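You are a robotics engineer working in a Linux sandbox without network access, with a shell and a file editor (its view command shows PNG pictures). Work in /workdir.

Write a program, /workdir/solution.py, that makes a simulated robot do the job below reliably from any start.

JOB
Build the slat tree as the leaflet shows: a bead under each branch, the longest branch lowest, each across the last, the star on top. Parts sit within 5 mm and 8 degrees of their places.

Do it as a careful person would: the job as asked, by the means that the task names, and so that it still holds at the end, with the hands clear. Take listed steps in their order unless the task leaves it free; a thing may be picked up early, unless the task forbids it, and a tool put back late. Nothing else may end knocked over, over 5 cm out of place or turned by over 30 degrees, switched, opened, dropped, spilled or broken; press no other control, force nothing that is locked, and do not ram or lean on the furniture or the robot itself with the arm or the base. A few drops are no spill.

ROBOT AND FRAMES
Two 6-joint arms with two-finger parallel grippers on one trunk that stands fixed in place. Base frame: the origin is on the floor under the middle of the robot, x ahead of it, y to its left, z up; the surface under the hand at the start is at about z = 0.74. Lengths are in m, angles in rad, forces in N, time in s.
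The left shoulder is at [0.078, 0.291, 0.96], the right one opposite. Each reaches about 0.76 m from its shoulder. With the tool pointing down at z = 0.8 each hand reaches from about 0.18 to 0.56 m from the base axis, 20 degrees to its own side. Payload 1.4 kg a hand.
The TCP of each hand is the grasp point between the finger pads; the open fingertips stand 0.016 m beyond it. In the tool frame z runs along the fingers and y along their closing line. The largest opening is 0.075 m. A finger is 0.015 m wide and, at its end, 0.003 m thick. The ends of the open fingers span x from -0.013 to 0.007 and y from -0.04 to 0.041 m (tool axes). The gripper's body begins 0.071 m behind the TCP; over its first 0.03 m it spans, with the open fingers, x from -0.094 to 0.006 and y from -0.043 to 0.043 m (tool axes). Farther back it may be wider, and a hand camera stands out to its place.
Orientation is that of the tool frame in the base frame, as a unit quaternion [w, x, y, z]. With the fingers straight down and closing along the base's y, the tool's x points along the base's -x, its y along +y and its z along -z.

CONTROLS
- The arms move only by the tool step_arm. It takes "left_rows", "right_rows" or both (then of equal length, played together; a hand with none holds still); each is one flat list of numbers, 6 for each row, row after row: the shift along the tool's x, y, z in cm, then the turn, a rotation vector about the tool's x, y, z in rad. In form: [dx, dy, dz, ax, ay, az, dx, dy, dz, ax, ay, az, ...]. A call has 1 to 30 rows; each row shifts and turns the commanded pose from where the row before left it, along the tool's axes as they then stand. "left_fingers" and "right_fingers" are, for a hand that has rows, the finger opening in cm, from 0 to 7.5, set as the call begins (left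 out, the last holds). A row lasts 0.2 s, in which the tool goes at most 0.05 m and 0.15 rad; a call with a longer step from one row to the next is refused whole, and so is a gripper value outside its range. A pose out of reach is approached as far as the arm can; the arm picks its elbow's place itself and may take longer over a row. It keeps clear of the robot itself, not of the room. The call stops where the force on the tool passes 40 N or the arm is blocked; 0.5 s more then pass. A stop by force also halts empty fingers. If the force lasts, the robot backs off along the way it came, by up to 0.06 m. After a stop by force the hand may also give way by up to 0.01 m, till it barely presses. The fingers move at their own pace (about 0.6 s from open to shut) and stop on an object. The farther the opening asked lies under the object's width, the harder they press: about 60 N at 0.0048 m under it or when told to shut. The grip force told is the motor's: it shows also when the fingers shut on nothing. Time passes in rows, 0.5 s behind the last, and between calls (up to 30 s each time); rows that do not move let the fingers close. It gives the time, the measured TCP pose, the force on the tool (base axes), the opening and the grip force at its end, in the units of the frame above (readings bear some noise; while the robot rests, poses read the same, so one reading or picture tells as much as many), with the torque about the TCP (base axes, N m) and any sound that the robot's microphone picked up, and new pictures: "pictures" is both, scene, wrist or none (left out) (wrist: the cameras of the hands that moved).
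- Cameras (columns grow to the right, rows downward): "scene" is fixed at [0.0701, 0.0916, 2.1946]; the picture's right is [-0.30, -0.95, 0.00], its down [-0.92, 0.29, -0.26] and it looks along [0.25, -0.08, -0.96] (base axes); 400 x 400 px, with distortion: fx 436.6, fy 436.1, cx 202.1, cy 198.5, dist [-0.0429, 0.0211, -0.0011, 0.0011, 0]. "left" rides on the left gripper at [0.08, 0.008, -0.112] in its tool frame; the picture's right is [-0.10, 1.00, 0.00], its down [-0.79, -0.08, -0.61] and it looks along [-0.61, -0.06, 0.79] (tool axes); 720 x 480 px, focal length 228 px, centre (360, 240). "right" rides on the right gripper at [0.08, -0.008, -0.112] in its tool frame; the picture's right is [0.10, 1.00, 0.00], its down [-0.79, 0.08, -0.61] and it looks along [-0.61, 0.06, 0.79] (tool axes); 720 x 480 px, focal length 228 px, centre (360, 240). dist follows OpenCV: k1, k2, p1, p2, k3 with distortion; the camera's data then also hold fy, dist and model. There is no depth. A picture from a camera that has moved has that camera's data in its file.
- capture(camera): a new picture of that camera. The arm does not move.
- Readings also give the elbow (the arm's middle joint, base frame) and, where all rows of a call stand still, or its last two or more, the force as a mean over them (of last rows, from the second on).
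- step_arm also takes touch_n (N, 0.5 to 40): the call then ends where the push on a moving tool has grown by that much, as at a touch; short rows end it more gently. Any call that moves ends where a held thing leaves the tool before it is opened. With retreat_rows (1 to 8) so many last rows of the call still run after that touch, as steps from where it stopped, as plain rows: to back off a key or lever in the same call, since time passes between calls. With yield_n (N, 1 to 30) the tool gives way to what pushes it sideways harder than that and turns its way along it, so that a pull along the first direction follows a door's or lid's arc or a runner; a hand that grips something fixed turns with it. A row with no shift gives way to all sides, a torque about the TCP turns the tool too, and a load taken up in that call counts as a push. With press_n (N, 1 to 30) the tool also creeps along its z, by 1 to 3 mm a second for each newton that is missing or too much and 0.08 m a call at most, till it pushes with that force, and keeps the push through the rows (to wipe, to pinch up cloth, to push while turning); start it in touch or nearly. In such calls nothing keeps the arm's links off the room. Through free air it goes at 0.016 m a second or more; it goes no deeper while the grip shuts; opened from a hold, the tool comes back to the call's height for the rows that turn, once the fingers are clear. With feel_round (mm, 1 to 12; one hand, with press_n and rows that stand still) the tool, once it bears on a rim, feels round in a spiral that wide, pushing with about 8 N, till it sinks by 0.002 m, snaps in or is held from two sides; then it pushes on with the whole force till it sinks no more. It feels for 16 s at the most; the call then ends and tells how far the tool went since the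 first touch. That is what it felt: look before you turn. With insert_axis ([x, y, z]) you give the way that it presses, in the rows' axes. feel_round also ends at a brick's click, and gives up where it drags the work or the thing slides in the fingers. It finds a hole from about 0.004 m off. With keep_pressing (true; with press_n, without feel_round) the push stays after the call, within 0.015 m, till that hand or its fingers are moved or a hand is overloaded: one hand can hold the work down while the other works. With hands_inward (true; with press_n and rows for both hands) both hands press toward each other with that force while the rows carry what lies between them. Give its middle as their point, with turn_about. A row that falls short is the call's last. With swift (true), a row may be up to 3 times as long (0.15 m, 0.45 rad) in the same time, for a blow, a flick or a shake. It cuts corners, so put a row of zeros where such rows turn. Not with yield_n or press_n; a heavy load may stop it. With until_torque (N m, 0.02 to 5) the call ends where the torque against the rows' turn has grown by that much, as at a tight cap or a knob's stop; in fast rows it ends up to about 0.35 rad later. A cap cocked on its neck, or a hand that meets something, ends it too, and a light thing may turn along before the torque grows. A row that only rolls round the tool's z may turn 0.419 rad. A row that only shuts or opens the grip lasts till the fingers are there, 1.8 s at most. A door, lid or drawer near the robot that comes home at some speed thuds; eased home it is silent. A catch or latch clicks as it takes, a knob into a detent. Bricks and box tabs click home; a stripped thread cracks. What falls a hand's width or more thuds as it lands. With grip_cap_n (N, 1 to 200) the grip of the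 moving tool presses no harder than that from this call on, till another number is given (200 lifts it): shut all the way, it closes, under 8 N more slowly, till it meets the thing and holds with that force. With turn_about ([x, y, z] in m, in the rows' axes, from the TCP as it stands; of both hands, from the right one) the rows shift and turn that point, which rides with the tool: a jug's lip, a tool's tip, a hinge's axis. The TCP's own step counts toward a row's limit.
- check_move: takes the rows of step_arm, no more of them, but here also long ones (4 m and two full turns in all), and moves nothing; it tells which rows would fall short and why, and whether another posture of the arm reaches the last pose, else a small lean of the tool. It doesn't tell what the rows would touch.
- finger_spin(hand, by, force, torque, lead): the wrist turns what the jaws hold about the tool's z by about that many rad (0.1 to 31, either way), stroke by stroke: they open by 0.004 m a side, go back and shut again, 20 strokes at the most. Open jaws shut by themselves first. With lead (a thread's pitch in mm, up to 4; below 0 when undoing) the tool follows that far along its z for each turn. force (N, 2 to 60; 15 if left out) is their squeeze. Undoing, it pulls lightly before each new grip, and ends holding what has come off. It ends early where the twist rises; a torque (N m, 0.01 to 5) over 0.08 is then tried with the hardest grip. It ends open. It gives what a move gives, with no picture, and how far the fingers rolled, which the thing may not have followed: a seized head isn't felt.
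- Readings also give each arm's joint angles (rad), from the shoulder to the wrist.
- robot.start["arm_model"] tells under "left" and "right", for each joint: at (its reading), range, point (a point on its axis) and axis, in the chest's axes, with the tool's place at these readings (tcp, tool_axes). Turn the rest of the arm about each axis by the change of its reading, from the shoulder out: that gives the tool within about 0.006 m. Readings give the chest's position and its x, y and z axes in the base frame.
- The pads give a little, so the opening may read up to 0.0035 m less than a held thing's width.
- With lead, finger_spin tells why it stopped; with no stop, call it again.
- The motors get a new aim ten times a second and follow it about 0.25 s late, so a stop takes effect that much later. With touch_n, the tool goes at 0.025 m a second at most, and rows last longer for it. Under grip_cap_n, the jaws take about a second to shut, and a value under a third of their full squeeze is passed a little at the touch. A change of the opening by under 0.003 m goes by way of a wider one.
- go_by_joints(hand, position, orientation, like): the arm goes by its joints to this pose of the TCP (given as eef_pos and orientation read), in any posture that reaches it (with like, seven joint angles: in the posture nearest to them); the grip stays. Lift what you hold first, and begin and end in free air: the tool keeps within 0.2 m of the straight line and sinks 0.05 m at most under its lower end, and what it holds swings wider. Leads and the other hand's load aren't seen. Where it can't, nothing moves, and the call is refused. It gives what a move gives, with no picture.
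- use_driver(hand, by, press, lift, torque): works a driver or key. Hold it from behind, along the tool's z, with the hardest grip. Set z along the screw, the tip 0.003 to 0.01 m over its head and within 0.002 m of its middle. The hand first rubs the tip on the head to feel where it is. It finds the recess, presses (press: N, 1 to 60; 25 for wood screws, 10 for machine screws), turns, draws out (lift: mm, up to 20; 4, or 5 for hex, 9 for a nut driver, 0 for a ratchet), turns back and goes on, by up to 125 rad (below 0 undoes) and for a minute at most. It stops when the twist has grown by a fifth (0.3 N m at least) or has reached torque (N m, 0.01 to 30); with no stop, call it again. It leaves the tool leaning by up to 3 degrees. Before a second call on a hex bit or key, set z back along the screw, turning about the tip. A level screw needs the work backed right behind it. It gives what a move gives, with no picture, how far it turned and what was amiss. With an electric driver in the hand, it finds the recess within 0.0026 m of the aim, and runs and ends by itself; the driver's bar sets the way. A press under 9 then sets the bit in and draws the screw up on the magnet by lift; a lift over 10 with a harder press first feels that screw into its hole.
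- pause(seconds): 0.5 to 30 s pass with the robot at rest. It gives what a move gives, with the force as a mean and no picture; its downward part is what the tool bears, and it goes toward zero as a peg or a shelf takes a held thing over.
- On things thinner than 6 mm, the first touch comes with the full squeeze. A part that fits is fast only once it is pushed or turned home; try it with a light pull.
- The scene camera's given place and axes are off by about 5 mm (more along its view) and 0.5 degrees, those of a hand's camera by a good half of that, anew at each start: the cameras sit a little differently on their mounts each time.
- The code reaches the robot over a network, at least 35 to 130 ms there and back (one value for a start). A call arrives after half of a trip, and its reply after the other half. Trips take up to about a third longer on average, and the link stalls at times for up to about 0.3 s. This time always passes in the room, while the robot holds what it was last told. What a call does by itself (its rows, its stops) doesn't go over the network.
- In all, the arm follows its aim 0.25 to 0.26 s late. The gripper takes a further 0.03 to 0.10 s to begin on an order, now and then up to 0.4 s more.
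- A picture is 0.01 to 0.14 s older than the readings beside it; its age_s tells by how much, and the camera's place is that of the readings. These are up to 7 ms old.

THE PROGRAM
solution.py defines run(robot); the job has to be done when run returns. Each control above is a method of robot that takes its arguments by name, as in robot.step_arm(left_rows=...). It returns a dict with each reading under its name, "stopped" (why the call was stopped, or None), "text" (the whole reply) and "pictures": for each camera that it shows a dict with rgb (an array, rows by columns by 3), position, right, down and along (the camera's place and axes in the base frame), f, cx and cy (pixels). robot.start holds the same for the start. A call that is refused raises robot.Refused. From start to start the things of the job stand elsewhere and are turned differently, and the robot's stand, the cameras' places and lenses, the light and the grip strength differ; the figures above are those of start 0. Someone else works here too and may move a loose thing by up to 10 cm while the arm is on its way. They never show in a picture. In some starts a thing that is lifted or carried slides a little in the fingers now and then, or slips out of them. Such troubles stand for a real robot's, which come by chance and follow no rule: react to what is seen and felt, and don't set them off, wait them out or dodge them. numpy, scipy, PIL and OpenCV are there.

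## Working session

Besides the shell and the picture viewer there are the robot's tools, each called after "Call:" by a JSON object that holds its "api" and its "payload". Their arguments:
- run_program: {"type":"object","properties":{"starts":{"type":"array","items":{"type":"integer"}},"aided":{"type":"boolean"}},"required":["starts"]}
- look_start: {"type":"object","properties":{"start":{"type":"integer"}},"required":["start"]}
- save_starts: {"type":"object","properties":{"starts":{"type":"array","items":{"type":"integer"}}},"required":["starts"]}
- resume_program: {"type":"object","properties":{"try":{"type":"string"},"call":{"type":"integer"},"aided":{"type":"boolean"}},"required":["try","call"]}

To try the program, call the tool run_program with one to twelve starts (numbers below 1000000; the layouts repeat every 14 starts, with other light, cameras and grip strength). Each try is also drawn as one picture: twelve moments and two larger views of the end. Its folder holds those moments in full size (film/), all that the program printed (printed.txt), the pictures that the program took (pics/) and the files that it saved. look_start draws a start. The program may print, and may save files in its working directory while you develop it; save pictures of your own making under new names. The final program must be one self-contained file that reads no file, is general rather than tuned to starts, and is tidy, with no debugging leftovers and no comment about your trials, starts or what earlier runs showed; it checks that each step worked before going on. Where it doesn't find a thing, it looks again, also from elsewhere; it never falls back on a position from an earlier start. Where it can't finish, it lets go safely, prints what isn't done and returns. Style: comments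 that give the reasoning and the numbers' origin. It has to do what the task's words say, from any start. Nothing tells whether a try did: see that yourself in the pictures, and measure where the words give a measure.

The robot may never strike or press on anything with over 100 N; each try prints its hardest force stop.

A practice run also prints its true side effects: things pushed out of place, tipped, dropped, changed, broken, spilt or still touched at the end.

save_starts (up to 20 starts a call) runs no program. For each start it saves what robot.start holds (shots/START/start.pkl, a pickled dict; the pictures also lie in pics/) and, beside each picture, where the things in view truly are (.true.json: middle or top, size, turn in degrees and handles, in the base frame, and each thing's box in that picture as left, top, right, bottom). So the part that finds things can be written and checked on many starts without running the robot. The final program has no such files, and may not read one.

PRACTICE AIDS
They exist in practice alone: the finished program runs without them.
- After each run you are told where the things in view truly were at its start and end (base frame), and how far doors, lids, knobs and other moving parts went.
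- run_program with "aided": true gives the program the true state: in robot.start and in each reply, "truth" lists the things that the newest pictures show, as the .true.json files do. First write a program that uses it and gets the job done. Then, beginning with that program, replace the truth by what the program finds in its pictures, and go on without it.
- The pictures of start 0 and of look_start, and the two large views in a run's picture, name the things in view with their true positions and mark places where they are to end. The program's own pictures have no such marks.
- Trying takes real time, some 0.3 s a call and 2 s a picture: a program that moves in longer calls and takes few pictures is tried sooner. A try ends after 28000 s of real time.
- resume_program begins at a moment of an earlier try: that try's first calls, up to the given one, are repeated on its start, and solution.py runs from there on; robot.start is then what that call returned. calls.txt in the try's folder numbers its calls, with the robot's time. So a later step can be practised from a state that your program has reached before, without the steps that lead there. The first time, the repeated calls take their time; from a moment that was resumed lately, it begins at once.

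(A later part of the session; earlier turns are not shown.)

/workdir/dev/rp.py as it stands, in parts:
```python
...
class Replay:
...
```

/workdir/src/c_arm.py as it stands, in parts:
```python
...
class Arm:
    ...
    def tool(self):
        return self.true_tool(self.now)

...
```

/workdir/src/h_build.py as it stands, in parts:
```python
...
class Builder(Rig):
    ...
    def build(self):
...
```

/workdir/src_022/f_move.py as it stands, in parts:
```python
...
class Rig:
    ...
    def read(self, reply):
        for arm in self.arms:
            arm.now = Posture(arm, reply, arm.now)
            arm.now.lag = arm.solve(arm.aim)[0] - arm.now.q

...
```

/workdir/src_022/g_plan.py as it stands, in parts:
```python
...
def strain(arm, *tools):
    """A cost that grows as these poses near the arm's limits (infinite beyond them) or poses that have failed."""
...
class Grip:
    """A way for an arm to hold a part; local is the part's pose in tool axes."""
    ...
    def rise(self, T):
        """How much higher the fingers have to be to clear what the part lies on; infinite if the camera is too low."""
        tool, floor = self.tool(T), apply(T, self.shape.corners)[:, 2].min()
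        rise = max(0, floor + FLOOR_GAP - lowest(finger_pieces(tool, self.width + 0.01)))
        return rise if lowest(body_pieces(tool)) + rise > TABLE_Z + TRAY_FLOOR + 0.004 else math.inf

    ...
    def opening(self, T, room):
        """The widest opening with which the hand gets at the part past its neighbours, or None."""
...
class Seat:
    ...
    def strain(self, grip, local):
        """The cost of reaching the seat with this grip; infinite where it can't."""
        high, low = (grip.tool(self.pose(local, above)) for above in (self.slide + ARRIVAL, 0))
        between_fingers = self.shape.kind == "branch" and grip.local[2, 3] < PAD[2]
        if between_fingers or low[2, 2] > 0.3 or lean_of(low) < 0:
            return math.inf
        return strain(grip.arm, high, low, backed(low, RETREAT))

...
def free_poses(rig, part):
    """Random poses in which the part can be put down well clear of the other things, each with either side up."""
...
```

```bash
cd /workdir && for d in runs/021_start*; do echo "== $d"; grep -E "\] (off|down|MISHAP|FAULT|mount|take|put)" $d/log.txt | grep -B3 "did not go on" | cut -c1-150; done; echo; cat runs/021_start*/log.txt | grep "off -0.012" | sed -E 's/.*off -0.012 \[([^]]*)\].*\[([^]]*)\]$/\1 \2/' | awk '{print $3, $6}' | sort -n | awk '{printf "%s/%s  ", $1,$2}'
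```

```text
== runs/021_start14
[212 92s] off 0.007 [-0.1  -1.95  1.84] [ 0.05 -1.04  0.21] [ 6.6 -1.8  1.7]
[214 92s] off 0.007 [0.32 1.9  1.56] [ 0.38 -0.21  0.44] [-7.3  0.7 -2. ]
[216 92s] off -0.012 [ 0.04  4.24 11.18] [-4.31 -1.51 -1.37] [ 8.8 -1.1  6.5]
[217 92s] MISHAP the 158 mm branch did not go on
--
[281 97s] off 0.007 [-3.64  0.83 -5.47] [-0.16  0.5   0.24] [6.1 8.  3.3]
[283 97s] off 0.007 [ 0.31 -0.84  3.42] [ 0.29  0.11 -0.1 ] [-7.  -7.8 -4.2]
[285 98s] off -0.012 [-0.85 -4.33 11.79] [ 2.16 -4.9  -0.64] [-1.5  0.1  0.6]
[286 98s] MISHAP the 136 mm branch did not go on
--
[543 117s] off 0.007 [-1.95 -1.53 -3.16] [0.42 0.44 0.09] [ 7.1 -6.9  2.7]
[545 117s] off 0.007 [ 0.19  1.51 -1.68] [ 0.43  0.78 -0.57] [-1.9  1.4 -3.3]
[547 117s] off -0.012 [ 2.04  3.5  12.28] [-1.15 -5.15  1.9 ] [ 2.7 -2.2  5. ]
[548 117s] MISHAP the 48 mm branch did not go on
== runs/021_start16
[290 79s] off 0.007 [ 0.46  1.54 -2.49] [ 0.2   0.69 -0.35] [ 3.6 -6.7  3.2]
[292 80s] off 0.007 [ 0.69 -1.14  2.46] [-0.58  0.05  0.23] [ 2.3 -3.6 -0.8]
[294 80s] off -0.012 [-0.6   1.92 10.84] [-1.52 -3.65  0.99] [-1.3  2.6  0.3]
[295 80s] MISHAP the 136 mm branch did not go on
--
[620 111s] off 0.007 [-2.4   0.9  -0.45] [1.09 0.16 0.29] [-1.7 -1.6 -0.6]
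[622 112s] off 0.007 [ 0.37 -1.09 -0.72] [0.56 0.28 0.36] [-5.2 -3.4 -3.5]
[624 112s] off -0.012 [ 2.    0.28 11.89] [ 1.44 -7.39 -2.54] [ 0.3  1.1 12. ]
[625 112s] MISHAP the 48 mm branch did not go on
== runs/021_start17
== runs/021_start23
[264 75s] off 0.007 [ 1.46 -2.38  0.56] [ 0.27 -0.21  0.46] [ 3.7 -4.   0.6]
[266 76s] off 0.007 [-1.13  0.23 -1.36] [0.11 0.02 0.65] [ 5.4 -7.2  2.9]
[268 76s] off -0.012 [-2.65  2.04 11.89] [-2.43 -5.08  1.5 ] [ 1.2 -3.3  5.7]
[269 76s] MISHAP the 136 mm branch did not go on
--
[536 99s] off 0.007 [-0.72 -1.38 -1.9 ] [0.38 0.66 0.05] [ 5.8 -6.6  2.2]
[538 100s] off 0.007 [ 0.63 -0.   -1.36] [ 0.15  0.18 -0.48] [ 7.  -7.8  2.2]
[540 100s] off -0.012 [ 1.94  2.09 12.71] [-2.07 -4.99  0.93] [ 4.8 -4.6  6.6]
[541 100s] MISHAP the 48 mm branch did not go on
== runs/021_start26
[357 70s] off 0.007 [ 2.43 -0.1   3.04] [-0.18 -0.96 -0.03] [-7.7  4.  -3.5]
[359 70s] off 0.007 [ 2.47 -1.06 -0.93] [-0.18  0.49 -0.24] [-3.3  1.  -0.3]
[361 70s] off -0.012 [ 0.26  0.13 11.03] [-3.25 -5.06 -0.29] [ 6.1 -3.1  4.4]
[362 70s] MISHAP the bead did not go on
== runs/021_start27
[418 74s] off 0.007 [-1.4  -2.41 -0.71] [0.47 0.9  0.29] [ 4.  -1.1  0.4]
[420 74s] off 0.007 [ 0.93  1.25 -1.11] [0.47 0.65 0.4 ] [10.  -2.6  2.9]
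[422 75s] off -0.012 [ 0.41  2.18 11.76] [-4.98 -1.82 -1.42] [ 6.9 -1.2  5.3]
[423 75s] MISHAP the 70 mm branch did not go on

-4.22/-1.9  -3.59/2.  -2.87/1.8  -2.86/1.8  -2.73/1.5  -2.6/1.9  -2.36/1.  -2.21/2.1  -2.1/3.  -2.08/2.7  -2.02/-1.5  -1.96/2.3  -1.94/2.3  -1.94/2.6  -1.82/2.4  -1.82/3.1  -1.76/2.1  -1.7/2.3  -1.68/2.  -1.66/2.6  -1.65/1.8  -1.62/3.  -1.54/-3.7  -1.51/2.4  -1.49/1.8  -1.46/2.5  -1.39/1.8  -1.28/-3.1  -1.27/2.5  -1.25/3.9  -1.21/2.8  -1.18/2.2  -1.13/3.  -1.11/3.6  -1.08/2.4  -1.05/2.8  -0.99/4.3  -0.98/3.9  -0.96/2.4  -0.95/2.1  -0.95/2.8  -0.89/-1.7  -0.83/2.4  -0.83/2.7  -0.79/3.7  -0.75/2.3  -0.73/-4.2  -0.71/-1.  -0.67/5.4  -0.64/2.2  -0.58/2.7  -0.58/2.7  -0.57/2.3  -0.55/2.1  -0.54/-1.1  -0.51/1.4  -0.51/3.  -0.47/-1.7  -0.46/-4.3  -0.45/4.1  -0.42/3.2  -0.4/3.  -0.4/3.3  -0.12/-3.1  -0.09/2.2  0.01/2.9  0.05/2.7  0.07/3.  0.08/1.9  0.08/2.6  0.31/2.4  0.37/2.4  0.44/2.3  0.48/0.2  0.56/0.2  0.59/-1.3  0.61/1.7  0.67/-1.  0.74/3.3  0.76/2.3  0.78/1.3  0.92/1.5  0.92/2.6  0.93/2.7  1.02/2.3  1.09/1.1  1.1/-4.2  1.1/2.1  1.15/0.6  1.15/3.8  1.24/-1.2  1.25/2.6  1.28/-0.3  1.3/2.5  1.33/3.3  1.37/2.  1.54/-4.5  1.75/2.4  1.91/-3.1  1.92/2.1  2.13/2.5  2.59/1.9  2.99/3.4  3./1.  3.18/1.9  3.27/2.1  4.34/-0.2  4.76/2.2  10.84/0.3  11.03/4.4  11.18/6.5  11.76/5.3  11.79/0.6  11.89/12.  11.89/5.7  12.28/5.  12.71/6.6  
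```

```bash
cd /workdir && cat mm.py dev/dbg.py dev/lib.py; ls runs/023_start10 | head -50; ls runs/023_start10/pics | sed -n 1,200p | tr '\n' ' '
```

```text
import sys,cv2,numpy as np
# usage: mm.py out cols scale crop(x0,y0,x1,y1|-) files...   (rotates wrist pictures by 180)
out,cols,sc,crop=sys.argv[1],int(sys.argv[2]),float(sys.argv[3]),sys.argv[4]
ims=[]
for f in sys.argv[5:]:
    im=cv2.imread(f)
    if im.shape[1]==720: im=im[::-1,::-1]
    if crop!='-':
        x0,y0,x1,y1=map(int,crop.split(','));im=im[y0:y1,x0:x1]
    im=cv2.resize(im,None,fx=sc,fy=sc,interpolation=cv2.INTER_CUBIC if sc>1 else cv2.INTER_AREA)
    cv2.putText(im,f.split('/')[-1],(3,12),0,0.45,(0,255,255),1)
    ims.append(im)
H=max(i.shape[0] for i in ims);W=max(i.shape[1] for i in ims)
ims=[cv2.copyMakeBorder(i,0,H-i.shape[0],0,W-i.shape[1],0) for i in ims]
while len(ims)%cols: ims.append(ims[0]*0)
cv2.imwrite(out,np.vstack([np.hstack(ims[i:i+cols]) for i in range(0,len(ims),cols)]))

# ---- dev only: logging
MAX_MISHAPS=18
import time as _t
np.set_printoptions(precision=2,suppress=True,linewidth=190)
_LF=open('log.txt','w');_N=[0];_T0=_t.process_time()
def LOG(*a):
    a=[round(float(x),4) if isinstance(x,(float,np.floating)) else x for x in a]
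    print(f'[{len(REC.log)-1} {_t.process_time()-_T0:.0f}s]',*a,file=_LF,flush=True)
_KN={'tree bead':'bead','tree branch':'branch','log slice stand':'stand','square tree trunk':'trunk','tree top star':'star'}
def SHOW(tag,views,parts,marks):
    out=[]
    for p in parts:
        a,n=agreement(marks,p);s=f'{p.shape.kind} {a:.2f}/{n}'
        c=[q for q in REC.last.get('truth',[]) if _KN.get(q['name'])==p.shape.kind]
        if c:
            q=min(c,key=lambda q:norm(q['centre']-p.T[:3,3]));s+=f" d{((p.T[:3,3]-q['centre'])*1e3).round(1)} tilt {math.acos(min(1,abs(p.T[2,2])))/DEG:.1f}/{q['tilt']} yaw {yaw_of(p.T)/DEG:.1f}/{q['yaw']:.0f} z{q['centre'][2]}"
        out.append(s)
    LOG(tag,' | '.join(out));ims=[]
    for v in views[:2]:
        m=v.maps;g=m[...,0];im=np.dstack([g*np.exp(-m[...,2]),g,g*np.exp(m[...,1])]).clip(0,255).astype(np.uint8)
        if not parts:ims.append(im[::-1,::-1]);continue
        o=np.int32(np.clip(v.project(parts[-1].T[:3,3])-[130,170],0,[460,220]));im=cv2.resize(im[o[1]:o[1]+260,o[0]:o[0]+260],None,fx=2,fy=2,interpolation=cv2.INTER_CUBIC)
        for p in parts:
            for so,T in p.pieces():
                P=apply(T,so.corners)
                if v.ahead(P)[:,2].min()>.01: cv2.polylines(im,[np.int32(((hull_of(v.project(P))-o+.5)*2-.5)*8)],True,(255,0,255),1,cv2.LINE_AA,3)
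        for k in marks:
            if k.view is v:
                for u in k.pixels: cv2.circle(im,tuple(int(x) for x in (u-o+.5)*2),0,(255,255,0),-1)
        ims.append(im[::-1,::-1])
    cv2.imwrite(f'show_{len(REC.log)-1:04d}_{tag}.jpg',np.hstack(ims),[1,85])
import os;os.environ['OMP_NUM_THREADS']='1'
import glob,pickle,json,sys,time
LOG=print
for f in sorted(glob.glob('/workdir/src/*.py')): exec(compile(open(f).read(),f,'exec'))
cv2.setNumThreads(1)
np.set_printoptions(precision=3,suppress=True,linewidth=190)
def load(d):
    L=pickle.load(open(d+'/log.pkl','rb'));files={c:iter(sorted(glob.glob(f'{d}/pics/*_{c}.png'),key=lambda f:int(f.split('/')[-1].split('_')[0]))) for c in('left','right','scene')}
    for n,k,r in L:
        if isinstance(r,dict):
            for c,p in r['pictures'].items(): p['file']=next(files[c],None)
    return L
def pic(p): return dict(p,rgb=cv2.imread(p['file'])[...,::-1].copy())
def sdir(s): return glob.glob(f'/workdir/runs/00[56]_start{s}')[0]
def truth(L):
    out={}
    for n,k,r in L:
        for t in r.get('truth',[]): out[(t['name'],tuple(t['centre']))]=t
    return list(out.values())
def survey_views(s):
    L=load(sdir(s));st=L[0][2];arms=[Arm(n,st) for n in('left','right')]
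    yield arms,truth(L)
    for n,k,r in L:
        for a in arms:
            for row in np.reshape(k.get(a.name+'_rows',[]),(-1,6)): a.aim=a.aim@pose(rot(row[3:]),row[:3]/100)
            a.now=Posture(a,r,a.now)
            if k:a.now.lag=a.solve(a.aim)[0]-a.now.q
        for a,o in zip(arms,arms[::-1]): yield View(a,pic(r['pictures'][a.name]),o)
def draw(view,parts,marks=(),sc=2,rgb=None):
    m=view.maps;g=m[...,0];im=np.dstack([g*np.exp(-m[...,2]),g,g*np.exp(m[...,1])]).clip(0,255).astype(np.uint8)
    im=cv2.resize(im,None,fx=sc,fy=sc,interpolation=cv2.INTER_CUBIC)
    for p in parts:
        for so,T in (p.pieces() if hasattr(p,'pieces') else [p]):
            P=apply(T,so.corners)
            if view.ahead(P)[:,2].min()>.01: cv2.polylines(im,[np.int32(((hull_of(view.project(P))+.5)*sc-.5)*8)],True,(255,0,255),1,cv2.LINE_AA,3)
    for k in marks:
        if k.view is view:
            for u in k.pixels: cv2.circle(im,tuple(np.int32((u+.5)*sc)),1,(255,255,0),-1)
    return im[::-1,::-1].copy()
def calibrated(s):
    G=survey_views(s);arms,tr=next(G);c=pickle.load(open(f'/workdir/dev/cal{s}.pkl','rb'))
    for a,x in zip(arms,c['x']):a.x=x;a.update()
    V=list(G)
    for v,x in zip(V,c['vx']):v.x=x;v.update()
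    S=Scene();S.parts=[Part(KIT[k],T) for k,T in c['parts']];S.trays=c['trays'];S.boards=c['boards']
    return arms,V,S,tr
calls.txt
film
film.png
log.pkl
log.txt
pics
printed.txt
show_0026_stand.jpg
show_0029_before.jpg
show_0038_search.jpg
show_0041_search.jpg
show_0045_before.jpg
show_0055_search.jpg
show_0058_before.jpg
show_0062_held.jpg
show_0066_tree.jpg
show_0067_tree.jpg
show_0069_tree.jpg
show_0070_held.jpg
show_0073_stand.jpg
show_0077_tree.jpg
show_0079_tree.jpg
show_0081_tree.jpg
show_0083_tree.jpg
show_0085_tree.jpg
show_0087_tree.jpg
show_0089_held.jpg
show_0093_stand.jpg
show_0096_tree.jpg
show_0098_tree.jpg
show_0100_tree.jpg
show_0102_held.jpg
show_0106_stand.jpg
show_0110_tree.jpg
show_0112_tree.jpg
show_0114_tree.jpg
show_0116_tree.jpg
show_0118_held.jpg
show_0122_stand.jpg
show_0123_held.jpg
show_0125_stand.jpg
show_0126_held.jpg
show_0128_stand.jpg
show_0129_held.jpg
show_0131_stand.jpg
show_0132_held.jpg
show_0134_stand.jpg
show_0135_held.jpg
show_0137_stand.jpg
show_0138_held.jpg
000_left.json 000_left.png 000_right.json 000_right.png 000_scene.json 000_scene.png 004_left.json 004_left.png 004_right.json 004_right.png 007_left.json 007_left.png 007_right.json 007_right.png 009_left.json 009_left.png 009_right.json 009_right.png 012_left.json 012_left.png 012_right.json 012_right.png 014_left.json 014_left.png 014_right.json 014_right.png 017_left.json 017_left.png 017_right.json 017_right.png 019_left.json 019_left.png 019_right.json 019_right.png 022_left.json 022_left.png 022_right.json 022_right.png 025_left.json 025_left.png 025_right.json 025_right.png 027_left.json 027_left.png 027_right.json 027_right.png 031_left.json 031_left.png 031_right.json 031_right.png 034_left.json 034_left.png 038_right.json 038_right.png 045_right.json 045_right.png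 049_right.json 049_right.png 053_left.json 053_left.png 058_right.json 058_right.png 068_right.json 068_right.png 071_right.json 071_right.png 075_right.json 075_right.png 080_right.json 080_right.png 086_left.json 086_left.png 086_right.json 086_right.png 087_left.json 087_left.png 087_right.json 087_right.png 089_left.json 089_left.png 090_right.json 090_right.png 094_left.json 094_left.png 099_left.json 099_left.png 099_right.json 099_right.png 101_left.json 101_left.png 101_right.json 101_right.png 103_left.json 103_left.png 103_right.json 103_right.png 105_left.json 105_left.png 105_right.json 105_right.png 108_left.json 108_left.png 108_right.json 108_right.png 110_left.json 110_left.png 110_right.json 110_right.png 112_right.json 112_right.png 117_left.json 117_left.png 121_left.json 121_left.png 121_right.json 121_right.png 123_left.json 123_left.png 123_right.json 123_right.png 125_left.json 125_left.png 125_right.json 125_right.png 127_right.json 127_right.png 132_left.json 132_left.png 137_left.json 137_left.png 137_right.json 137_right.png 139_left.json 139_left.png 139_right.json 139_right.png 141_left.json 141_left.png 141_right.json 141_right.png 144_left.json 144_left.png 144_right.json 144_right.png 146_right.json 146_right.png 151_left.json 151_left.png 152_right.json 152_right.png 154_left.json 154_left.png 155_right.json 155_right.png 157_left.json 157_left.png 158_right.json 158_right.png 160_left.json 160_left.png 161_right.json 161_right.png 164_left.json 164_left.png 165_right.json 165_right.png 167_left.json 167_left.png 168_right.json 168_right.png 170_left.json 170_left.png 171_right.json 171_right.png 173_left.json 173_left.png 174_right.json 174_right.png 176_left.json 176_left.png 178_right.json 178_right.png 180_left.json 180_left.png 181_right.json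 181_right.png 183_left.json 183_left.png 184_right.json 184_right.png 186_left.json 186_left.png 
```

```bash
cd /workdir && python3 mm.py v1.png 4 0.7 - runs/023_start10/show_0{026,073,093,106,122,125,128,131}_stand.jpg; python3 mm.py v2.png 1 1 - runs/023_start10/show_0098_tree.jpg
```

```text
(no output)
```

View /workdir/v1.png

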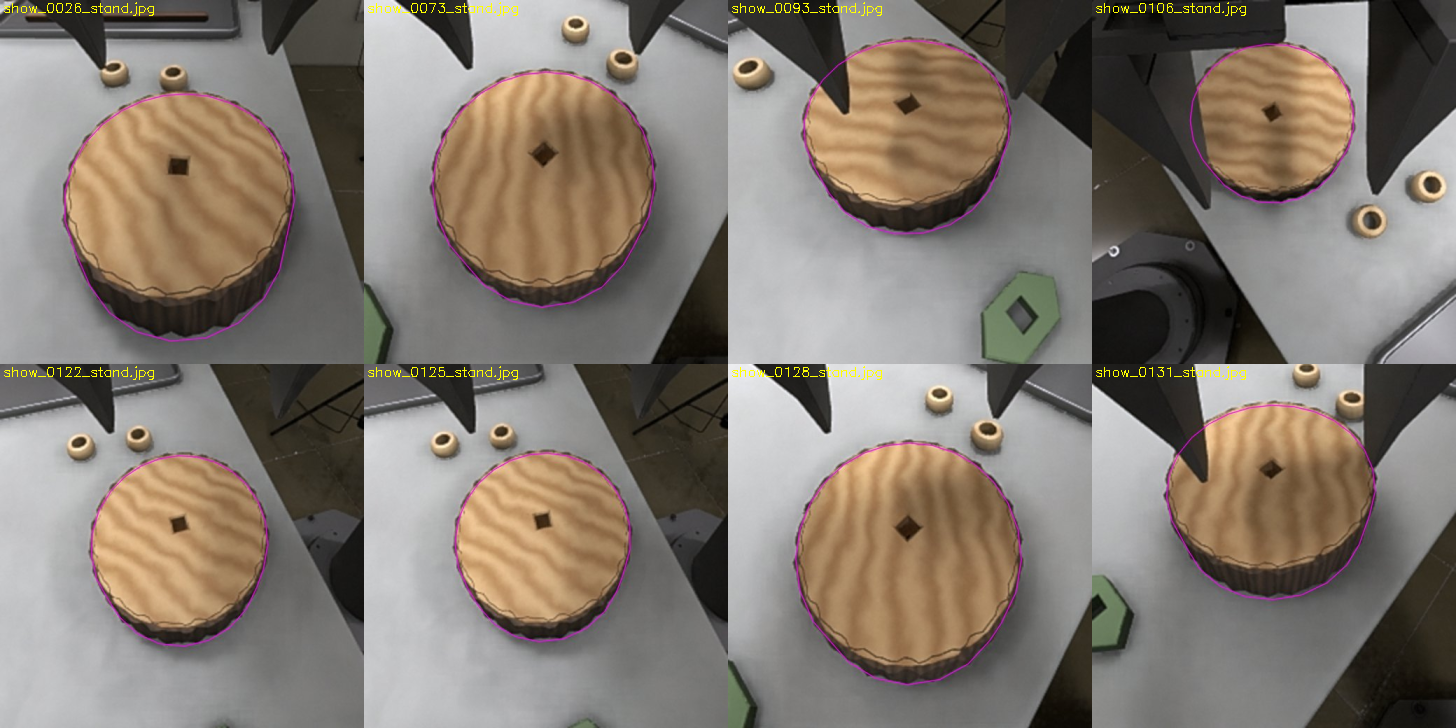

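View /workdir/v2.png

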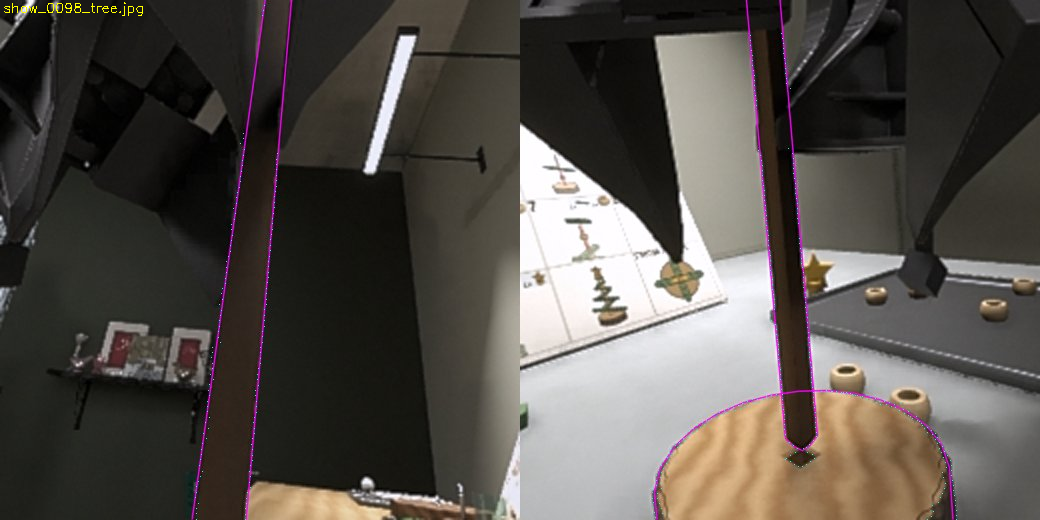

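```bash
cd /workdir/dev && cat rp.py; cat fake.py; cat top.py | head -40; cat rec.py
```

```text
"""Replay: run the current source against a recorded run's replies (no robot); stops where the calls differ."""
from lib import *
import lib
class Stop(BaseException):pass
class Replay:
    class Refused(Exception):pass
    def __init__(s,d,upto):
        s.L=load(d);s.i=0;s.upto=upto;s.start=s.get(0)
    def get(s,i):
        r=s.L[i][2]
        if isinstance(r,str):raise s.Refused(r)
        s.last=dict(r,pictures={c:pic(p) for c,p in r['pictures'].items()});return s.last
    def __getattr__(s,n):
        def f(**k):
            s.i+=1
            if s.i>s.upto or s.i>=len(s.L):raise Stop
            n0,k0,_=s.L[s.i]
            if n0!=n or set(k)!=set(k0) or any(np.shape(k[a])!=np.shape(k0[a]) or (not isinstance(k[a],str) and not np.allclose(k[a],k0[a],atol=.05)) for a in k):print('DIFFERS at',s.i);raise Stop
            return s.get(s.i)
        return f
def replay(d,upto,log=False):
    R=Replay('/workdir/runs/'+d,upto);B=Builder(R);lib.SHOW=lambda *a:0;lib.LOG=(lambda *a:print(R.i,*a)) if log else lambda *a:0
    try:B.build()
    except Stop:pass
    return B
if __name__=='__main__':
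    B=replay(sys.argv[1],int(sys.argv[2]))
    for a in B.arms:print(a.name,a.errors['zero']/DEG,a.errors['sag']/DEG,a.errors['foot'])
"""Planning dry run: perfect robot, no pictures."""
from lib import *
class Fake:
    class Refused(Exception):pass
    def __init__(s,st):
        s.start=st;s.arms={n:Arm(n,st) for n in('left','right')};s.w={n:.075 for n in s.arms};s.n=0;s.rows=0;s.hold=None
    def reply(s):
        r={'stopped':None}
        for n,a in s.arms.items():
            x,y,z,w=Rotation.from_matrix(a.aim[:3,:3]).as_quat();T=a.frames(a.solve(a.aim)[0]-FRICTION_LAG*s.rig.arms[n=='right'].heading)[-1];x,y,z,w=Rotation.from_matrix(T[:3,:3]).as_quat()
            r.update({n+'_orientation':[w,x,y,z],n+'_eef_pos':T[:3,3],n+'_gripper_width':s.w[n],n+'_contact_force':[0,0,0]})
        return r
    def step_arm(s,**k):
        s.n+=1
        for n,a in s.arms.items():
            R=np.reshape(k.get(n+'_rows',[]),(-1,6));assert len(R)<=30;s.rows+=len(R)
            for row in R:
                assert norm(row[:3])<=5 and norm(row[3:])<=.15,row;a.aim=a.aim@pose(rot(row[3:]),row[:3]/100)
            if n+'_fingers' in k:s.w[n]=k[n+'_fingers']/100 or s.hold
        return s.reply()
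    def go_by_joints(s,**k):s.arms[k['hand']].aim=s.rig.arms[k['hand']=='right'].aim;return s.reply()
    def capture(s,**k):s.n+=1;return s.reply()
class Dry(Builder):
    def survey(s):
        c=pickle.load(open(f'/workdir/dev/cal{s.layout}.pkl','rb'))
        for a,x in zip(s.arms,c['x']):a.x=x;a.update()
        S=s.scene;S.parts=[Part(KIT[k],T) for k,T in c['parts']];S.trays=c['trays'];S.fixtures+=[Part(TRAY,T) for T in S.trays]+[Part(BOARD,T) for T in c['boards']]+[Part(CHEST,c['chest'])];S.area=c['area']
        if s.layout==2:S.parts.append(S.lay(Part(BEAD,pose(p=[.158,-.482,.75]))))
    def look(s,*arms):
        V=[Estimate().expect(arm.tool) for arm in arms];s.robot.n+=1
        for arm,v in zip(arms,V):
            v.arm=arm
            if arm.held:arm.held.parent=v
        return V
    def take(s,plan):
        s.robot.hold=plan.grip.width;return super().take(plan)
    def push(s,plan):
        p=plan.part;T=p.T;s.robot.hold=0.;super().push(plan);s.scene.parts.append(p)
        tip=apply(plan.grip.tool(T),PAD)
        if norm(tip[:2]-T[:2,3])<.02:p.expect(plan.goal[-1])
        else:
            h=T[:3,0]*p.shape.length/2;h*=np.sign(h@(tip-T[:3,3]));pv=T[:3,3]-.5*h;p.expect(pose(rot_z(.55*np.sign(np.cross(h,(plan.goal[-1]-T)[:3,3])[2])),pv)@pose(p=-pv)@T)
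        s.inspect(s.nearest_arms(p.xy)[0],circle(0.02, TABLE_Z + 0.02, 6) + [*p.xy, 0], 0.28, 55 * DEG, *s.scene.parts) or print('NOVIEW')
match=lambda *a:[]
agreement=lambda *a:(1,100)
SHOW=lambda *a:0
def LOG(*a):
    if a[0] in('put','push','clear','MISHAP','NO WATCH'):print(*a[:2],end='; ',flush=True)
import lib;lib.borne_out=lambda *a:True;lib.match,lib.agreement,lib.SHOW,lib.LOG=match,agreement,SHOW,LOG
if __name__=='__main__':
  for s in map(int,sys.argv[1:]):
    R=Fake(load(sdir(s))[0][2]);B=Dry(R);R.rig=B;B.layout=s;t=time.time();print(s,end=': ')
    lib.MAX_MISHAPS=3;B.search=lambda *a:0;B.build();B.finish();print('TREE',len(B.tree),end=' ')
    print('calls',R.n,'rows',R.rows,f'{time.time()-t:.0f}s')
from fake import *
def top(S,extra=(),hi=()):
    im=np.full((900,1400,3),255,np.uint8);px=lambda P:np.int32(np.c_[700-P[:,1]*1000,950-P[:,0]*1000])
    cv2.polylines(im,[px(S.area)],True,(200,200,200),1)
    for t in S.things:
        for so,T in t.pieces():cv2.polylines(im,[cv2.convexHull(px(apply(T,so.corners)))],True,(0,0,255) if t in hi else (0,130,0) if t.shape.kind=='branch' else (0,0,0),1,cv2.LINE_AA)
    for so,T in extra:cv2.polylines(im,[cv2.convexHull(px(apply(T,so.corners)))],True,(255,0,0),1,cv2.LINE_AA)
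    return im
def dry(s):
    R=Fake(load(sdir(s))[0][2]);B=Dry(R);R.rig=B;B.layout=s;B.search=lambda *a:0;return B
if __name__=='__main__':
    for s in range(14):
        B=dry(s);B.survey();cv2.imwrite(f'/tmp/top{s:02d}.png',top(B.scene))

# ---- dev only: record replies
import pickle as _pk, time as _tm
class _Rec:
    def __init__(s,robot):
        s.r=robot;s.start=robot.start;s.Refused=robot.Refused;s.log=[('start',{},s.slim(robot.start))];s.last=robot.start
    def slim(s,r):
        r=dict(r);r['pictures']={k:{a:b for a,b in p.items() if a!='rgb'} for k,p in (r.get('pictures') or {}).items()};return r
    def __getattr__(s,n):
        def f(**k):
            try: r=getattr(s.r,n)(**k)
            except s.Refused as e:
                s.log.append((n,k,str(e)));raise
            s.log.append((n,k,s.slim(r)));s.last=r;return r
        return f
_run=run
def run(robot):
    global REC
    REC=_Rec(robot)
    try:_run(REC)
    finally:_pk.dump(REC.log,open('log.pkl','wb'))
```

```bash
cd /workdir && cp -r src src_023 && cd dev && cat > rpf.py <<'E'
from rp import *
def replayf(d,upto,log=False):
    R=Replay('/workdir/runs/'+d,upto)
    class REC:
        @property
        def log(s):return range(R.i+1)
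    lib.REC=REC();lib.MAX_MISHAPS=18;exec(open('fault.py').read(),lib.__dict__)
    B=Builder(R);lib.SHOW=lambda *a:0;lib.LOG=(lambda *a:print(R.i,*a)) if log else lambda *a:0
    try:B.build()
    except Stop:pass
    return B
E
cat > q1.py <<'E'
from rpf import *
B=replayf('023_start10',122)
a=B.arms[1];p=a.held;g=Grip(a,p.shape,p.local,a.width);print(p.local)
room=B.room(p);n=0
for goals in free_poses(B,p):
    n+=1
    if n<25:print([(round(g.tool(G)[2,2],2),round(strain(a,g.tool(G)),2),round(g.rise(G),4),g.opening(G,room)) for G in goals])
print(n)
E
time python3 q1.py 2>&1 | tail -40; cut -c1-170 ../runs/023_start7/log.txt | grep -A70 "take star" | head -110
```

```text
Trying again: the trunk has slipped out
Trying again: the trunk has slipped out
Trying again: the stand is no longer where it was
Trying again: the trunk did not go on
Trying again: the trunk did not go on
Trying again: the trunk did not go on
Trying again: there is no place to put the trunk down
[[ 0.014 -0.002  1.     0.021]
 [-0.001 -1.    -0.002 -0.   ]
 [ 1.    -0.001 -0.014  0.01 ]
 [ 0.     0.     0.     1.   ]]
[(np.float64(-1.0), inf, np.float64(0.0023), None), (np.float64(-1.0), inf, np.float64(0.0023), None)]
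[(np.float64(-1.0), inf, np.float64(0.0023), None), (np.float64(-1.0), inf, np.float64(0.0023), None)]
[(np.float64(-1.0), inf, np.float64(0.0023), None), (np.float64(-1.0), inf, np.float64(0.0023), None)]
[(np.float64(-1.0), inf, np.float64(0.0023), None), (np.float64(-1.0), inf, np.float64(0.0023), None)]
[(np.float64(-1.0), inf, np.float64(0.0023), None), (np.float64(-1.0), inf, np.float64(0.0023), None)]
[(np.float64(-1.0), inf, np.float64(0.0023), None), (np.float64(-1.0), inf, np.float64(0.0023), None)]
[(np.float64(-1.0), inf, np.float64(0.0023), None), (np.float64(-1.0), inf, np.float64(0.0023), None)]
[(np.float64(-1.0), inf, np.float64(0.0023), None), (np.float64(-1.0), inf, np.float64(0.0023), None)]
[(np.float64(-1.0), inf, np.float64(0.0023), None), (np.float64(-1.0), inf, np.float64(0.0023), None)]
[(np.float64(-1.0), inf, np.float64(0.0023), None), (np.float64(-1.0), inf, np.float64(0.0023), None)]
[(np.float64(-1.0), inf, np.float64(0.0023), None), (np.float64(-1.0), inf, np.float64(0.0023), None)]
[(np.float64(-1.0), inf, np.float64(0.0023), None), (np.float64(-1.0), inf, np.float64(0.0023), None)]
[(np.float64(-1.0), inf, np.float64(0.0023), None), (np.float64(-1.0), inf, np.float64(0.0023), None)]
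[(np.float64(-1.0), inf, np.float64(0.0023), None), (np.float64(-1.0), inf, np.float64(0.0023), None)]
[(np.float64(-1.0), inf, np.float64(0.0023), None), (np.float64(-1.0), inf, np.float64(0.0023), None)]
[(np.float64(-1.0), inf, np.float64(0.0023), None), (np.float64(-1.0), inf, np.float64(0.0023), None)]
[(np.float64(-1.0), inf, np.float64(0.0023), None), (np.float64(-1.0), inf, np.float64(0.0023), None)]
[(np.float64(-1.0), inf, np.float64(0.0023), None), (np.float64(-1.0), inf, np.float64(0.0023), None)]
[(np.float64(-1.0), inf, np.float64(0.0023), None), (np.float64(-1.0), inf, np.float64(0.0023), None)]
[(np.float64(-1.0), inf, np.float64(0.0023), None), (np.float64(-1.0), inf, np.float64(0.0023), None)]
[(np.float64(-1.0), inf, np.float64(0.0023), None), (np.float64(-1.0), inf, np.float64(0.0023), None)]
[(np.float64(-1.0), inf, np.float64(0.0023), None), (np.float64(-1.0), inf, np.float64(0.0023), None)]
[(np.float64(-1.0), inf, np.float64(0.0023), None), (np.float64(-1.0), inf, np.float64(0.0023), None)]
[(np.float64(-1.0), inf, np.float64(0.0023), None), (np.float64(-1.0), inf, np.float64(0.0023), None)]
24
[263 55s] take star right 52.0 0.6833
[266 55s] before star 0.87/78 d[ 3.1 -1.3  0.3] tilt 0.0/0 yaw -25.2/-26 z0.771
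[267 55s] settle [0.75 0.14 2.82] [-1.2  0.7  3.1]
[268 55s] settle [ 0.74 -0.01  1.41] [0.8 1.4 3.3]
[269 55s] width 0.013 0.014
[270 55s] FAULT drop star
[274 55s] MISHAP the star has slipped out
[277 56s] sighted star 0.9257 True [ 687.61 -321.52  768.52] 160.9248 [0. 0. 1.]
[277 56s] sighted bead 0.6441 False [ 865.6  -179.77  748.  ] 12.1114 [0. 0. 1.]
[277 56s] sighted bead 0.6204 False [ 856.31 -142.1   748.  ] 8.0283 [0. 0. 1.]
[277 56s] search 
[277 56s] take star right 47.0 0.5757
[280 56s] before star 0.66/85 d[ 6.1 -0.8 -1.8] tilt 0.0/0 yaw 158.6/-25 z0.771
[281 56s] settle [-0.37  0.67  1.54] [-0.6  0.1  3. ]
[282 56s] settle [ 1.98 -0.18  1.58] [-11.4   0.2   3. ]
[283 56s] settle [-2.24 -0.08 -3.55] [ 6.5  1.  -0.9]
[284 56s] settle [-0.04 -0.43 -1.29] [-3.2 -0.8 -2.7]
[285 56s] width 0.0133 0.014
[287 56s] FAULT drop star
[291 56s] MISHAP the star has slipped out
[294 56s] sighted star 0.5681 True [ 667.87 -289.04  769.44] -174.1666 [0. 0. 1.]
[294 56s] sighted bead 0.5515 False [731.02  43.64 753.5 ] -130.8117 [0. 1. 0.]
[294 56s] search 
[294 56s] take star right 47.0 0.5271
[297 57s] before star 0.32/85 d[-8.3  4.  13. ] tilt 0.0/81 yaw -178.1/-91 z0.757
[297 57s] MISHAP the star is no longer where it was
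[300 57s] sighted bead 0.6313 False [739.09  70.9  753.5 ] 58.3552 [0. 1. 0.]
[300 57s] sighted bead 0.594 False [733.1  -69.83 748.  ] 89.8485 [0. 0. 1.]
[300 57s] sighted bead 0.5924 False [ 842.79 -112.39  748.  ] 28.483 [0. 0. 1.]
[300 57s] sighted bead 0.5918 False [ 853.45 -146.05  748.  ] 30.8782 [0. 0. 1.]
[300 57s] search 
[302 57s] search 
[305 57s] search 
[308 58s] search 
[310 58s] search 
[312 59s] search 
[314 59s] search 
[316 59s] search 
[318 59s] search 
[320 59s] sighted bead 0.7405 False [759.71  36.2  753.5 ] 25.4481 [0. 1. 0.]
[320 59s] sighted bead 0.6501 False [697.68 129.52 753.5 ] -156.1771 [0. 1. 0.]
[320 59s] search 
[322 60s] search 
[324 60s] search 
[326 60s] search 
[328 60s] GONE bead [ 0.69 -0.27] 0.0271 35
[328 60s] sighted bead 0.6989 False [827.73 -87.79 748.  ] 41.0996 [0. 0. 1.]
[328 60s] sighted bead 0.6047 False [ 841.   -123.16  748.  ] 46.1927 [0. 0. 1.]
[328 60s] search 
[330 61s] search 
[332 61s] sighted bead 0.6178 False [733.32  53.64 753.5 ] -131.4758 [0. 1. 0.]
[332 61s] search 
[332 61s] MISHAP no star is to be seen
[334 61s] search 
[338 62s] sighted bead 0.5677 False [766.4   31.81 748.  ] 11.913 [0. 0. 1.]
[338 62s] search 
[341 62s] search 
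[343 62s] search 
[346 63s] sighted bead 0.56 False [239.11 162.25 754.22] -91.5319 [-0.  1.  0.]
[346 63s] search 
[349 63s] search 
[351 63s] search 
[353 64s] search 
[355 64s] sighted bead 0.6475 False [732.89 -62.31 748.  ] 90.4163 [0. 0. 1.]
[355 64s] sighted bead 0.5903 False [206.16 -28.46 750.96] 112.8776 [0. 0. 1.]
[355 64s] search 
[357 64s] sighted bead 0.6061 False [241.59 198.58 756.25] -114.8424 [0. 1. 0.]
[357 64s] search 
[359 64s] search 
[361 65s] search 
[363 65s] search 
[365 65s] search 
[367 65s] sighted bead 0.6498 True [ 692.58 -268.31  748.12] 16.6455 [0. 0. 1.]
[367 65s] sighted bead 0.62 False [1019.62 -184.39  753.5 ] 178.815 [0. 1. 0.]
[367 65s] search 
[367 65s] MISHAP no star is to be seen
[370 65s] search 
[376 66s] search 
[379 66s] search 
[381 67s] search 
[384 68s] sighted bead 0.5917 False [161.46 -30.62 754.23] 88.2559 [0. 1. 0.]
[384 68s] search 
[387 68s] search 
[389 68s] search 
[391 69s] search 
[393 69s] search 
[395 69s] search 
[397 69s] search 
[399 70s] search 
[401 70s] sighted bead 0.5562 False [ 835.05 -151.73  753.5 ] -166.6857 [0. 1. 0.]
[401 70s] search 
[403 70s] search 
[405 71s] sighted bead 0.7078 False [739.17  53.27 753.5 ] 43.9627 [0. 1. 0.]
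[405 71s] sighted star 0.6422 True [ 671.39 -288.16  768.23] 61.3772 [0. 0. 1.]
--
[405 71s] take star right 47.0 1.0279
[407 71s] before star 0.16/109 d[-9.7 -1.2 11.4] tilt 0.0/81 yaw 61.3/-91 z0.757
[407 71s] MISHAP the star is no longer where it was
[409 71s] sighted star 0.6784 False [ 670.18 -286.69  768.92] 53.9761 [0. 0. 1.]
[409 71s] sighted bead 0.5958 False [ 847.18 -192.78  748.  ] 9.0908 [0. 0. 1.]
[409 71s] sighted bead 0.5643 False [739.18  39.53 753.5 ] -143.0114 [0. 1. 0.]
[409 71s] sighted bead 0.5617 False [ 829.9  -158.42  753.5 ] 27.6003 [0. 1. 0.]
[409 71s] search 
[411 72s] search 
[413 72s] search 
[416 73s] search 
[419 73s] search 
[421 73s] search 
[423 73s] search 
[425 74s] search 
real	0m28.998s
user	0m27.744s
sys	0m0.766s
```

```bash
cd /workdir && cat dev/ed.py dev/par.sh; cat src/a_geom.py; cut -c1-170 runs/023_start1/log.txt | grep -A60 "take star" | grep -v "search\|sighted bead\|settle" | head -50
```

```text
def sub(f,*pairs):
    import glob
    f=f if '/' in f else glob.glob(f'/workdir/src/{f}_*.py')[0];s=open(f).read()
    for a,b in zip(pairs[::2],pairs[1::2]):
        if isinstance(a,tuple):
            i=s.index(a[0]);j=s.index(a[1],i) if a[1] else len(s);s=s[:i]+b+s[j:]
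        else:
            assert a in s,a
            s=s.replace(a,b)
    open(f,'w').write(s)
cd /workdir/dev; (python3 $1 0 1 2 3 4 5 6 > o1.txt 2>&1 & python3 $1 7 8 9 10 11 12 13 > o2.txt 2>&1; wait); cat o1.txt o2.txt | grep -v '^ *[~^]*$' | cut -c1-420
import heapq
import math
from collections import namedtuple
from contextlib import suppress
from functools import cached_property
from itertools import islice, product, takewhile

import cv2
import numpy as np
from scipy.spatial import ConvexHull
from scipy.spatial.distance import cdist
from scipy.spatial.transform import Rotation

# ---------------------------------------------------------------- geometry

DEG = math.pi / 180
UP = np.array([0.0, 0.0, 1.0])


def rot_x(a):
    c, s = math.cos(a), math.sin(a)
    return np.array([[1, 0, 0], [0, c, -s], [0, s, c]])


def rot_y(a):
    c, s = math.cos(a), math.sin(a)
    return np.array([[c, 0, s], [0, 1, 0], [-s, 0, c]])


def rot_z(a):
    c, s = math.cos(a), math.sin(a)
    return np.array([[c, -s, 0], [s, c, 0], [0, 0, 1]])


def rot(vector):
    return cv2.Rodrigues(np.array(vector, float))[0]


def rotvec(R):
    return Rotation.from_matrix(R).as_rotvec()


def pose(R=np.eye(3), p=(0, 0, 0)):
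    T = np.eye(4)
    T[:3, :3], T[:3, 3] = R, p
    return T


def inv(T):
    return pose(T[:3, :3].T, -T[:3, :3].T @ T[:3, 3])


def apply(T, points):
    return points @ T[:3, :3].T + T[:3, 3]


def shifted(T, by):
    return pose(T[:3, :3], T[:3, 3] + by)


def nudge(x):
    """The pose for six numbers: a rotation vector, then a shift."""
    return pose(rot(x[:3]), x[3:])


def twists(T):
    """Turns about a pose's axes and shifts along them, as turns and shifts about the base's origin."""
    R, (x, y, z) = T[:3, :3], T[:3, 3]
    out = np.zeros((6, 6))
    out[:3, :3] = out[3:, 3:] = R
    out[3:, :3] = np.array([[0, -z, y], [z, 0, -x], [-y, x, 0]]) @ R
    return out


def between(A, B, step):
    """Poses on the straight way from A (left out) to B; 1 rad counts as 0.3 m."""
    turn, shift = rotvec(A[:3, :3].T @ B[:3, :3]), B[:3, 3] - A[:3, 3]
    n = max(1, math.ceil(max(norm(shift), 0.3 * norm(turn)) / step))
    return [pose(A[:3, :3] @ rot(turn * i / n), A[:3, 3] + shift * i / n) for i in range(1, n + 1)]


def norm(v):
    return float(np.linalg.norm(v))


def wrap(a, period=2 * math.pi):
    return (a + period / 2) % period - period / 2


def yaw_of(T):
    return math.atan2(T[1, 0], T[0, 0])


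def ramp(x, low, high):
    return np.clip((x - low) / (high - low), 0, 1)


def hand_axes(yaw, lean):
    """Tool axes with a level closing line; the fingers point down and, by lean, toward yaw."""
    return rot_z(yaw) @ rot_y(math.pi - lean)


def box(xs, ys, zs):
    return np.array(list(product(xs, ys, zs)), float)


def circle(radius, z, n=24):
    a = np.arange(n) * 2 * math.pi / n
    return np.c_[radius * np.cos(a), radius * np.sin(a), np.full(n, z)]


class Solid:
    """A convex piece. It gives outlines, hides things from a camera and tells clearances."""

    def __init__(self, *corners):
        self.corners = np.vstack(corners)
        hull = ConvexHull(self.corners)
        planes = np.unique(hull.equations.round(6), axis=0)
        self.normals, self.offsets = planes[:, :3], planes[:, 3]
        self.middle = self.corners.mean(0)
        self.radius = np.linalg.norm(self.corners - self.middle, axis=1).max()
        gap = 0.005 if np.ptp(self.corners, axis=0).min() < 0.04 else 0.02
        edges = {tuple(sorted((s[i], s[i - 1]))) for s in hull.simplices for i in range(3)}
        dots = np.vstack([np.linspace(a, b, 2 + int(norm(a - b) / gap))
                          for a, b in self.corners[sorted(edges)]])
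        self.dots = dots[np.unique((dots / gap).round(), axis=0, return_index=True)[1]]

    def clearance(self, points):
        """Least distance of the points from the solid (never too large; 0.05 m at most)."""
        near = points[((points - self.middle) ** 2).sum(1) < (self.radius + 0.05) ** 2]
        return (near @ self.normals.T + self.offsets).max(1).min(initial=0.05)

    def hides(self, eye, points, grow):
        """Which points the solid, grown by a margin, hides from the eye."""
        height = self.normals @ eye + self.offsets - grow
        slope = (points - eye) @ self.normals.T + 1e-12
        cross = -height / slope
        enter = np.where(slope < 0, cross, 0).max(1).clip(0)
        return enter < np.where(slope > 0, cross, 1).min(1).clip(max=1)


[238 58s] take star right 47.0 0.4195
[241 58s] before star 0.91/70
[243 58s] width 0.0132 0.014
[244 58s] FAULT drop star
[248 58s] MISHAP the star has slipped out
[251 59s] sighted star 0.8871 True [582.53 -40.52 768.89] 36.6105 [0. 0. 1.]
[251 59s] take star right 47.0 0.391
[254 59s] before star 0.86/78
[258 59s] width 0.0131 0.014
[260 59s] FAULT drop star
[264 59s] MISHAP the star has slipped out
[267 59s] sighted star 0.6422 True [514.25  50.31 748.1 ] -144.3304 [ 0.    0.99 -0.11]
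[267 59s] clear 180 mm branch
[272 60s] before branch 0.86/222 d[ 1.2 -0.  -0.1] tilt 0.0/0 yaw 0.9/-179 z0.746
[275 60s] width 0.0229 0.024
[277 60s] held branch 0.81/222 d[0.8 0.2 2.3] tilt 0.8/1 yaw 0.3/-180 z0.786
[277 60s] in hand 1 [-0.5   0.58 -2.26] [-0.11 -1.63  0.15]
[277 60s] put 180 mm branch 0.2864
[279 60s] held branch 0.80/220 d[ 1.  -0.2  0.5] tilt 2.1/2 yaw -24.1/156 z0.791
[279 60s] in hand 1 [ 0.18 -0.15  1.92] [-0.88  1.74  0.42]
[285 61s] sighted star 0.569 True [515.37  47.08 747.05] -143.9743 [ 0.    0.99 -0.11]
[285 61s] clear bead
[288 61s] before bead 0.97/63 d[1.2 1.7 0.1] tilt 0.0/0 yaw 114.0/-110 z0.752
[292 61s] width 0.024 0.027
[294 61s] held bead 0.87/46 d[-0.7 -0.5  1.1] tilt 5.9/3 yaw 114.2/-102 z0.785
[294 61s] in hand 1 [ 0.09  0.71 -0.74] [ 1.06  5.04 -0.78]
[294 61s] put bead 0.1546
[297 61s] held bead 0.78/48 d[-0.5  0.8  0.1] tilt 3.8/3 yaw 15.1/159 z0.786
[297 61s] in hand 1 [-0.17 -0.06  0.66] [-2.71 -0.86  2.36]
[315 63s] sighted star 0.6423 True [519.04  52.9  746.97] -141.1316 [ 0.01  0.99 -0.11]
[315 64s] take star left 15.0 3.079
[318 64s] before star 0.75/99
[320 64s] width 0.0535 0.055
[322 64s] held star 0.80/105
[322 64s] in hand 1 [-1.33  0.16  2.37] [-0.27 -1.42 -0.57]
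[322 64s] put star 1.8063
[324 64s] held star 0.84/102
[324 64s] in hand 1 [-0.22  0.03  0.32] [0.58 0.09 0.22]
[328 65s] take star left -40.0 1.5631
[332 65s] before star 0.66/106
[341 65s] MISHAP the left hand is held up
[347 65s] sighted star 0.7336 True [526.94 146.18 749.05] -177.2128 [ 0.    0.99 -0.11]
[347 66s] take star left -28.0 1.3898
[349 66s] before star 0.68/112
[351 66s] width 0.0538 0.055
[353 66s] held star 0.71/132
[353 66s] in hand 1 [-0.61 -0.33  3.63] [ 0.16  1.2  -0.43]
[353 66s] mount star 0.547
[353 66s] FAULT move [24.8 45.3] 4.8012
[358 66s] tree stand 0.07/211 d[23.7 44.2  0.5] tilt 0.0/0 yaw 148.2/-127 z0.758 | trunk 0.03/146 d[26.8 41.7  0.6] tilt 1.1/1 yaw 58.2/-37 z0.867 | star 0.85/183
```

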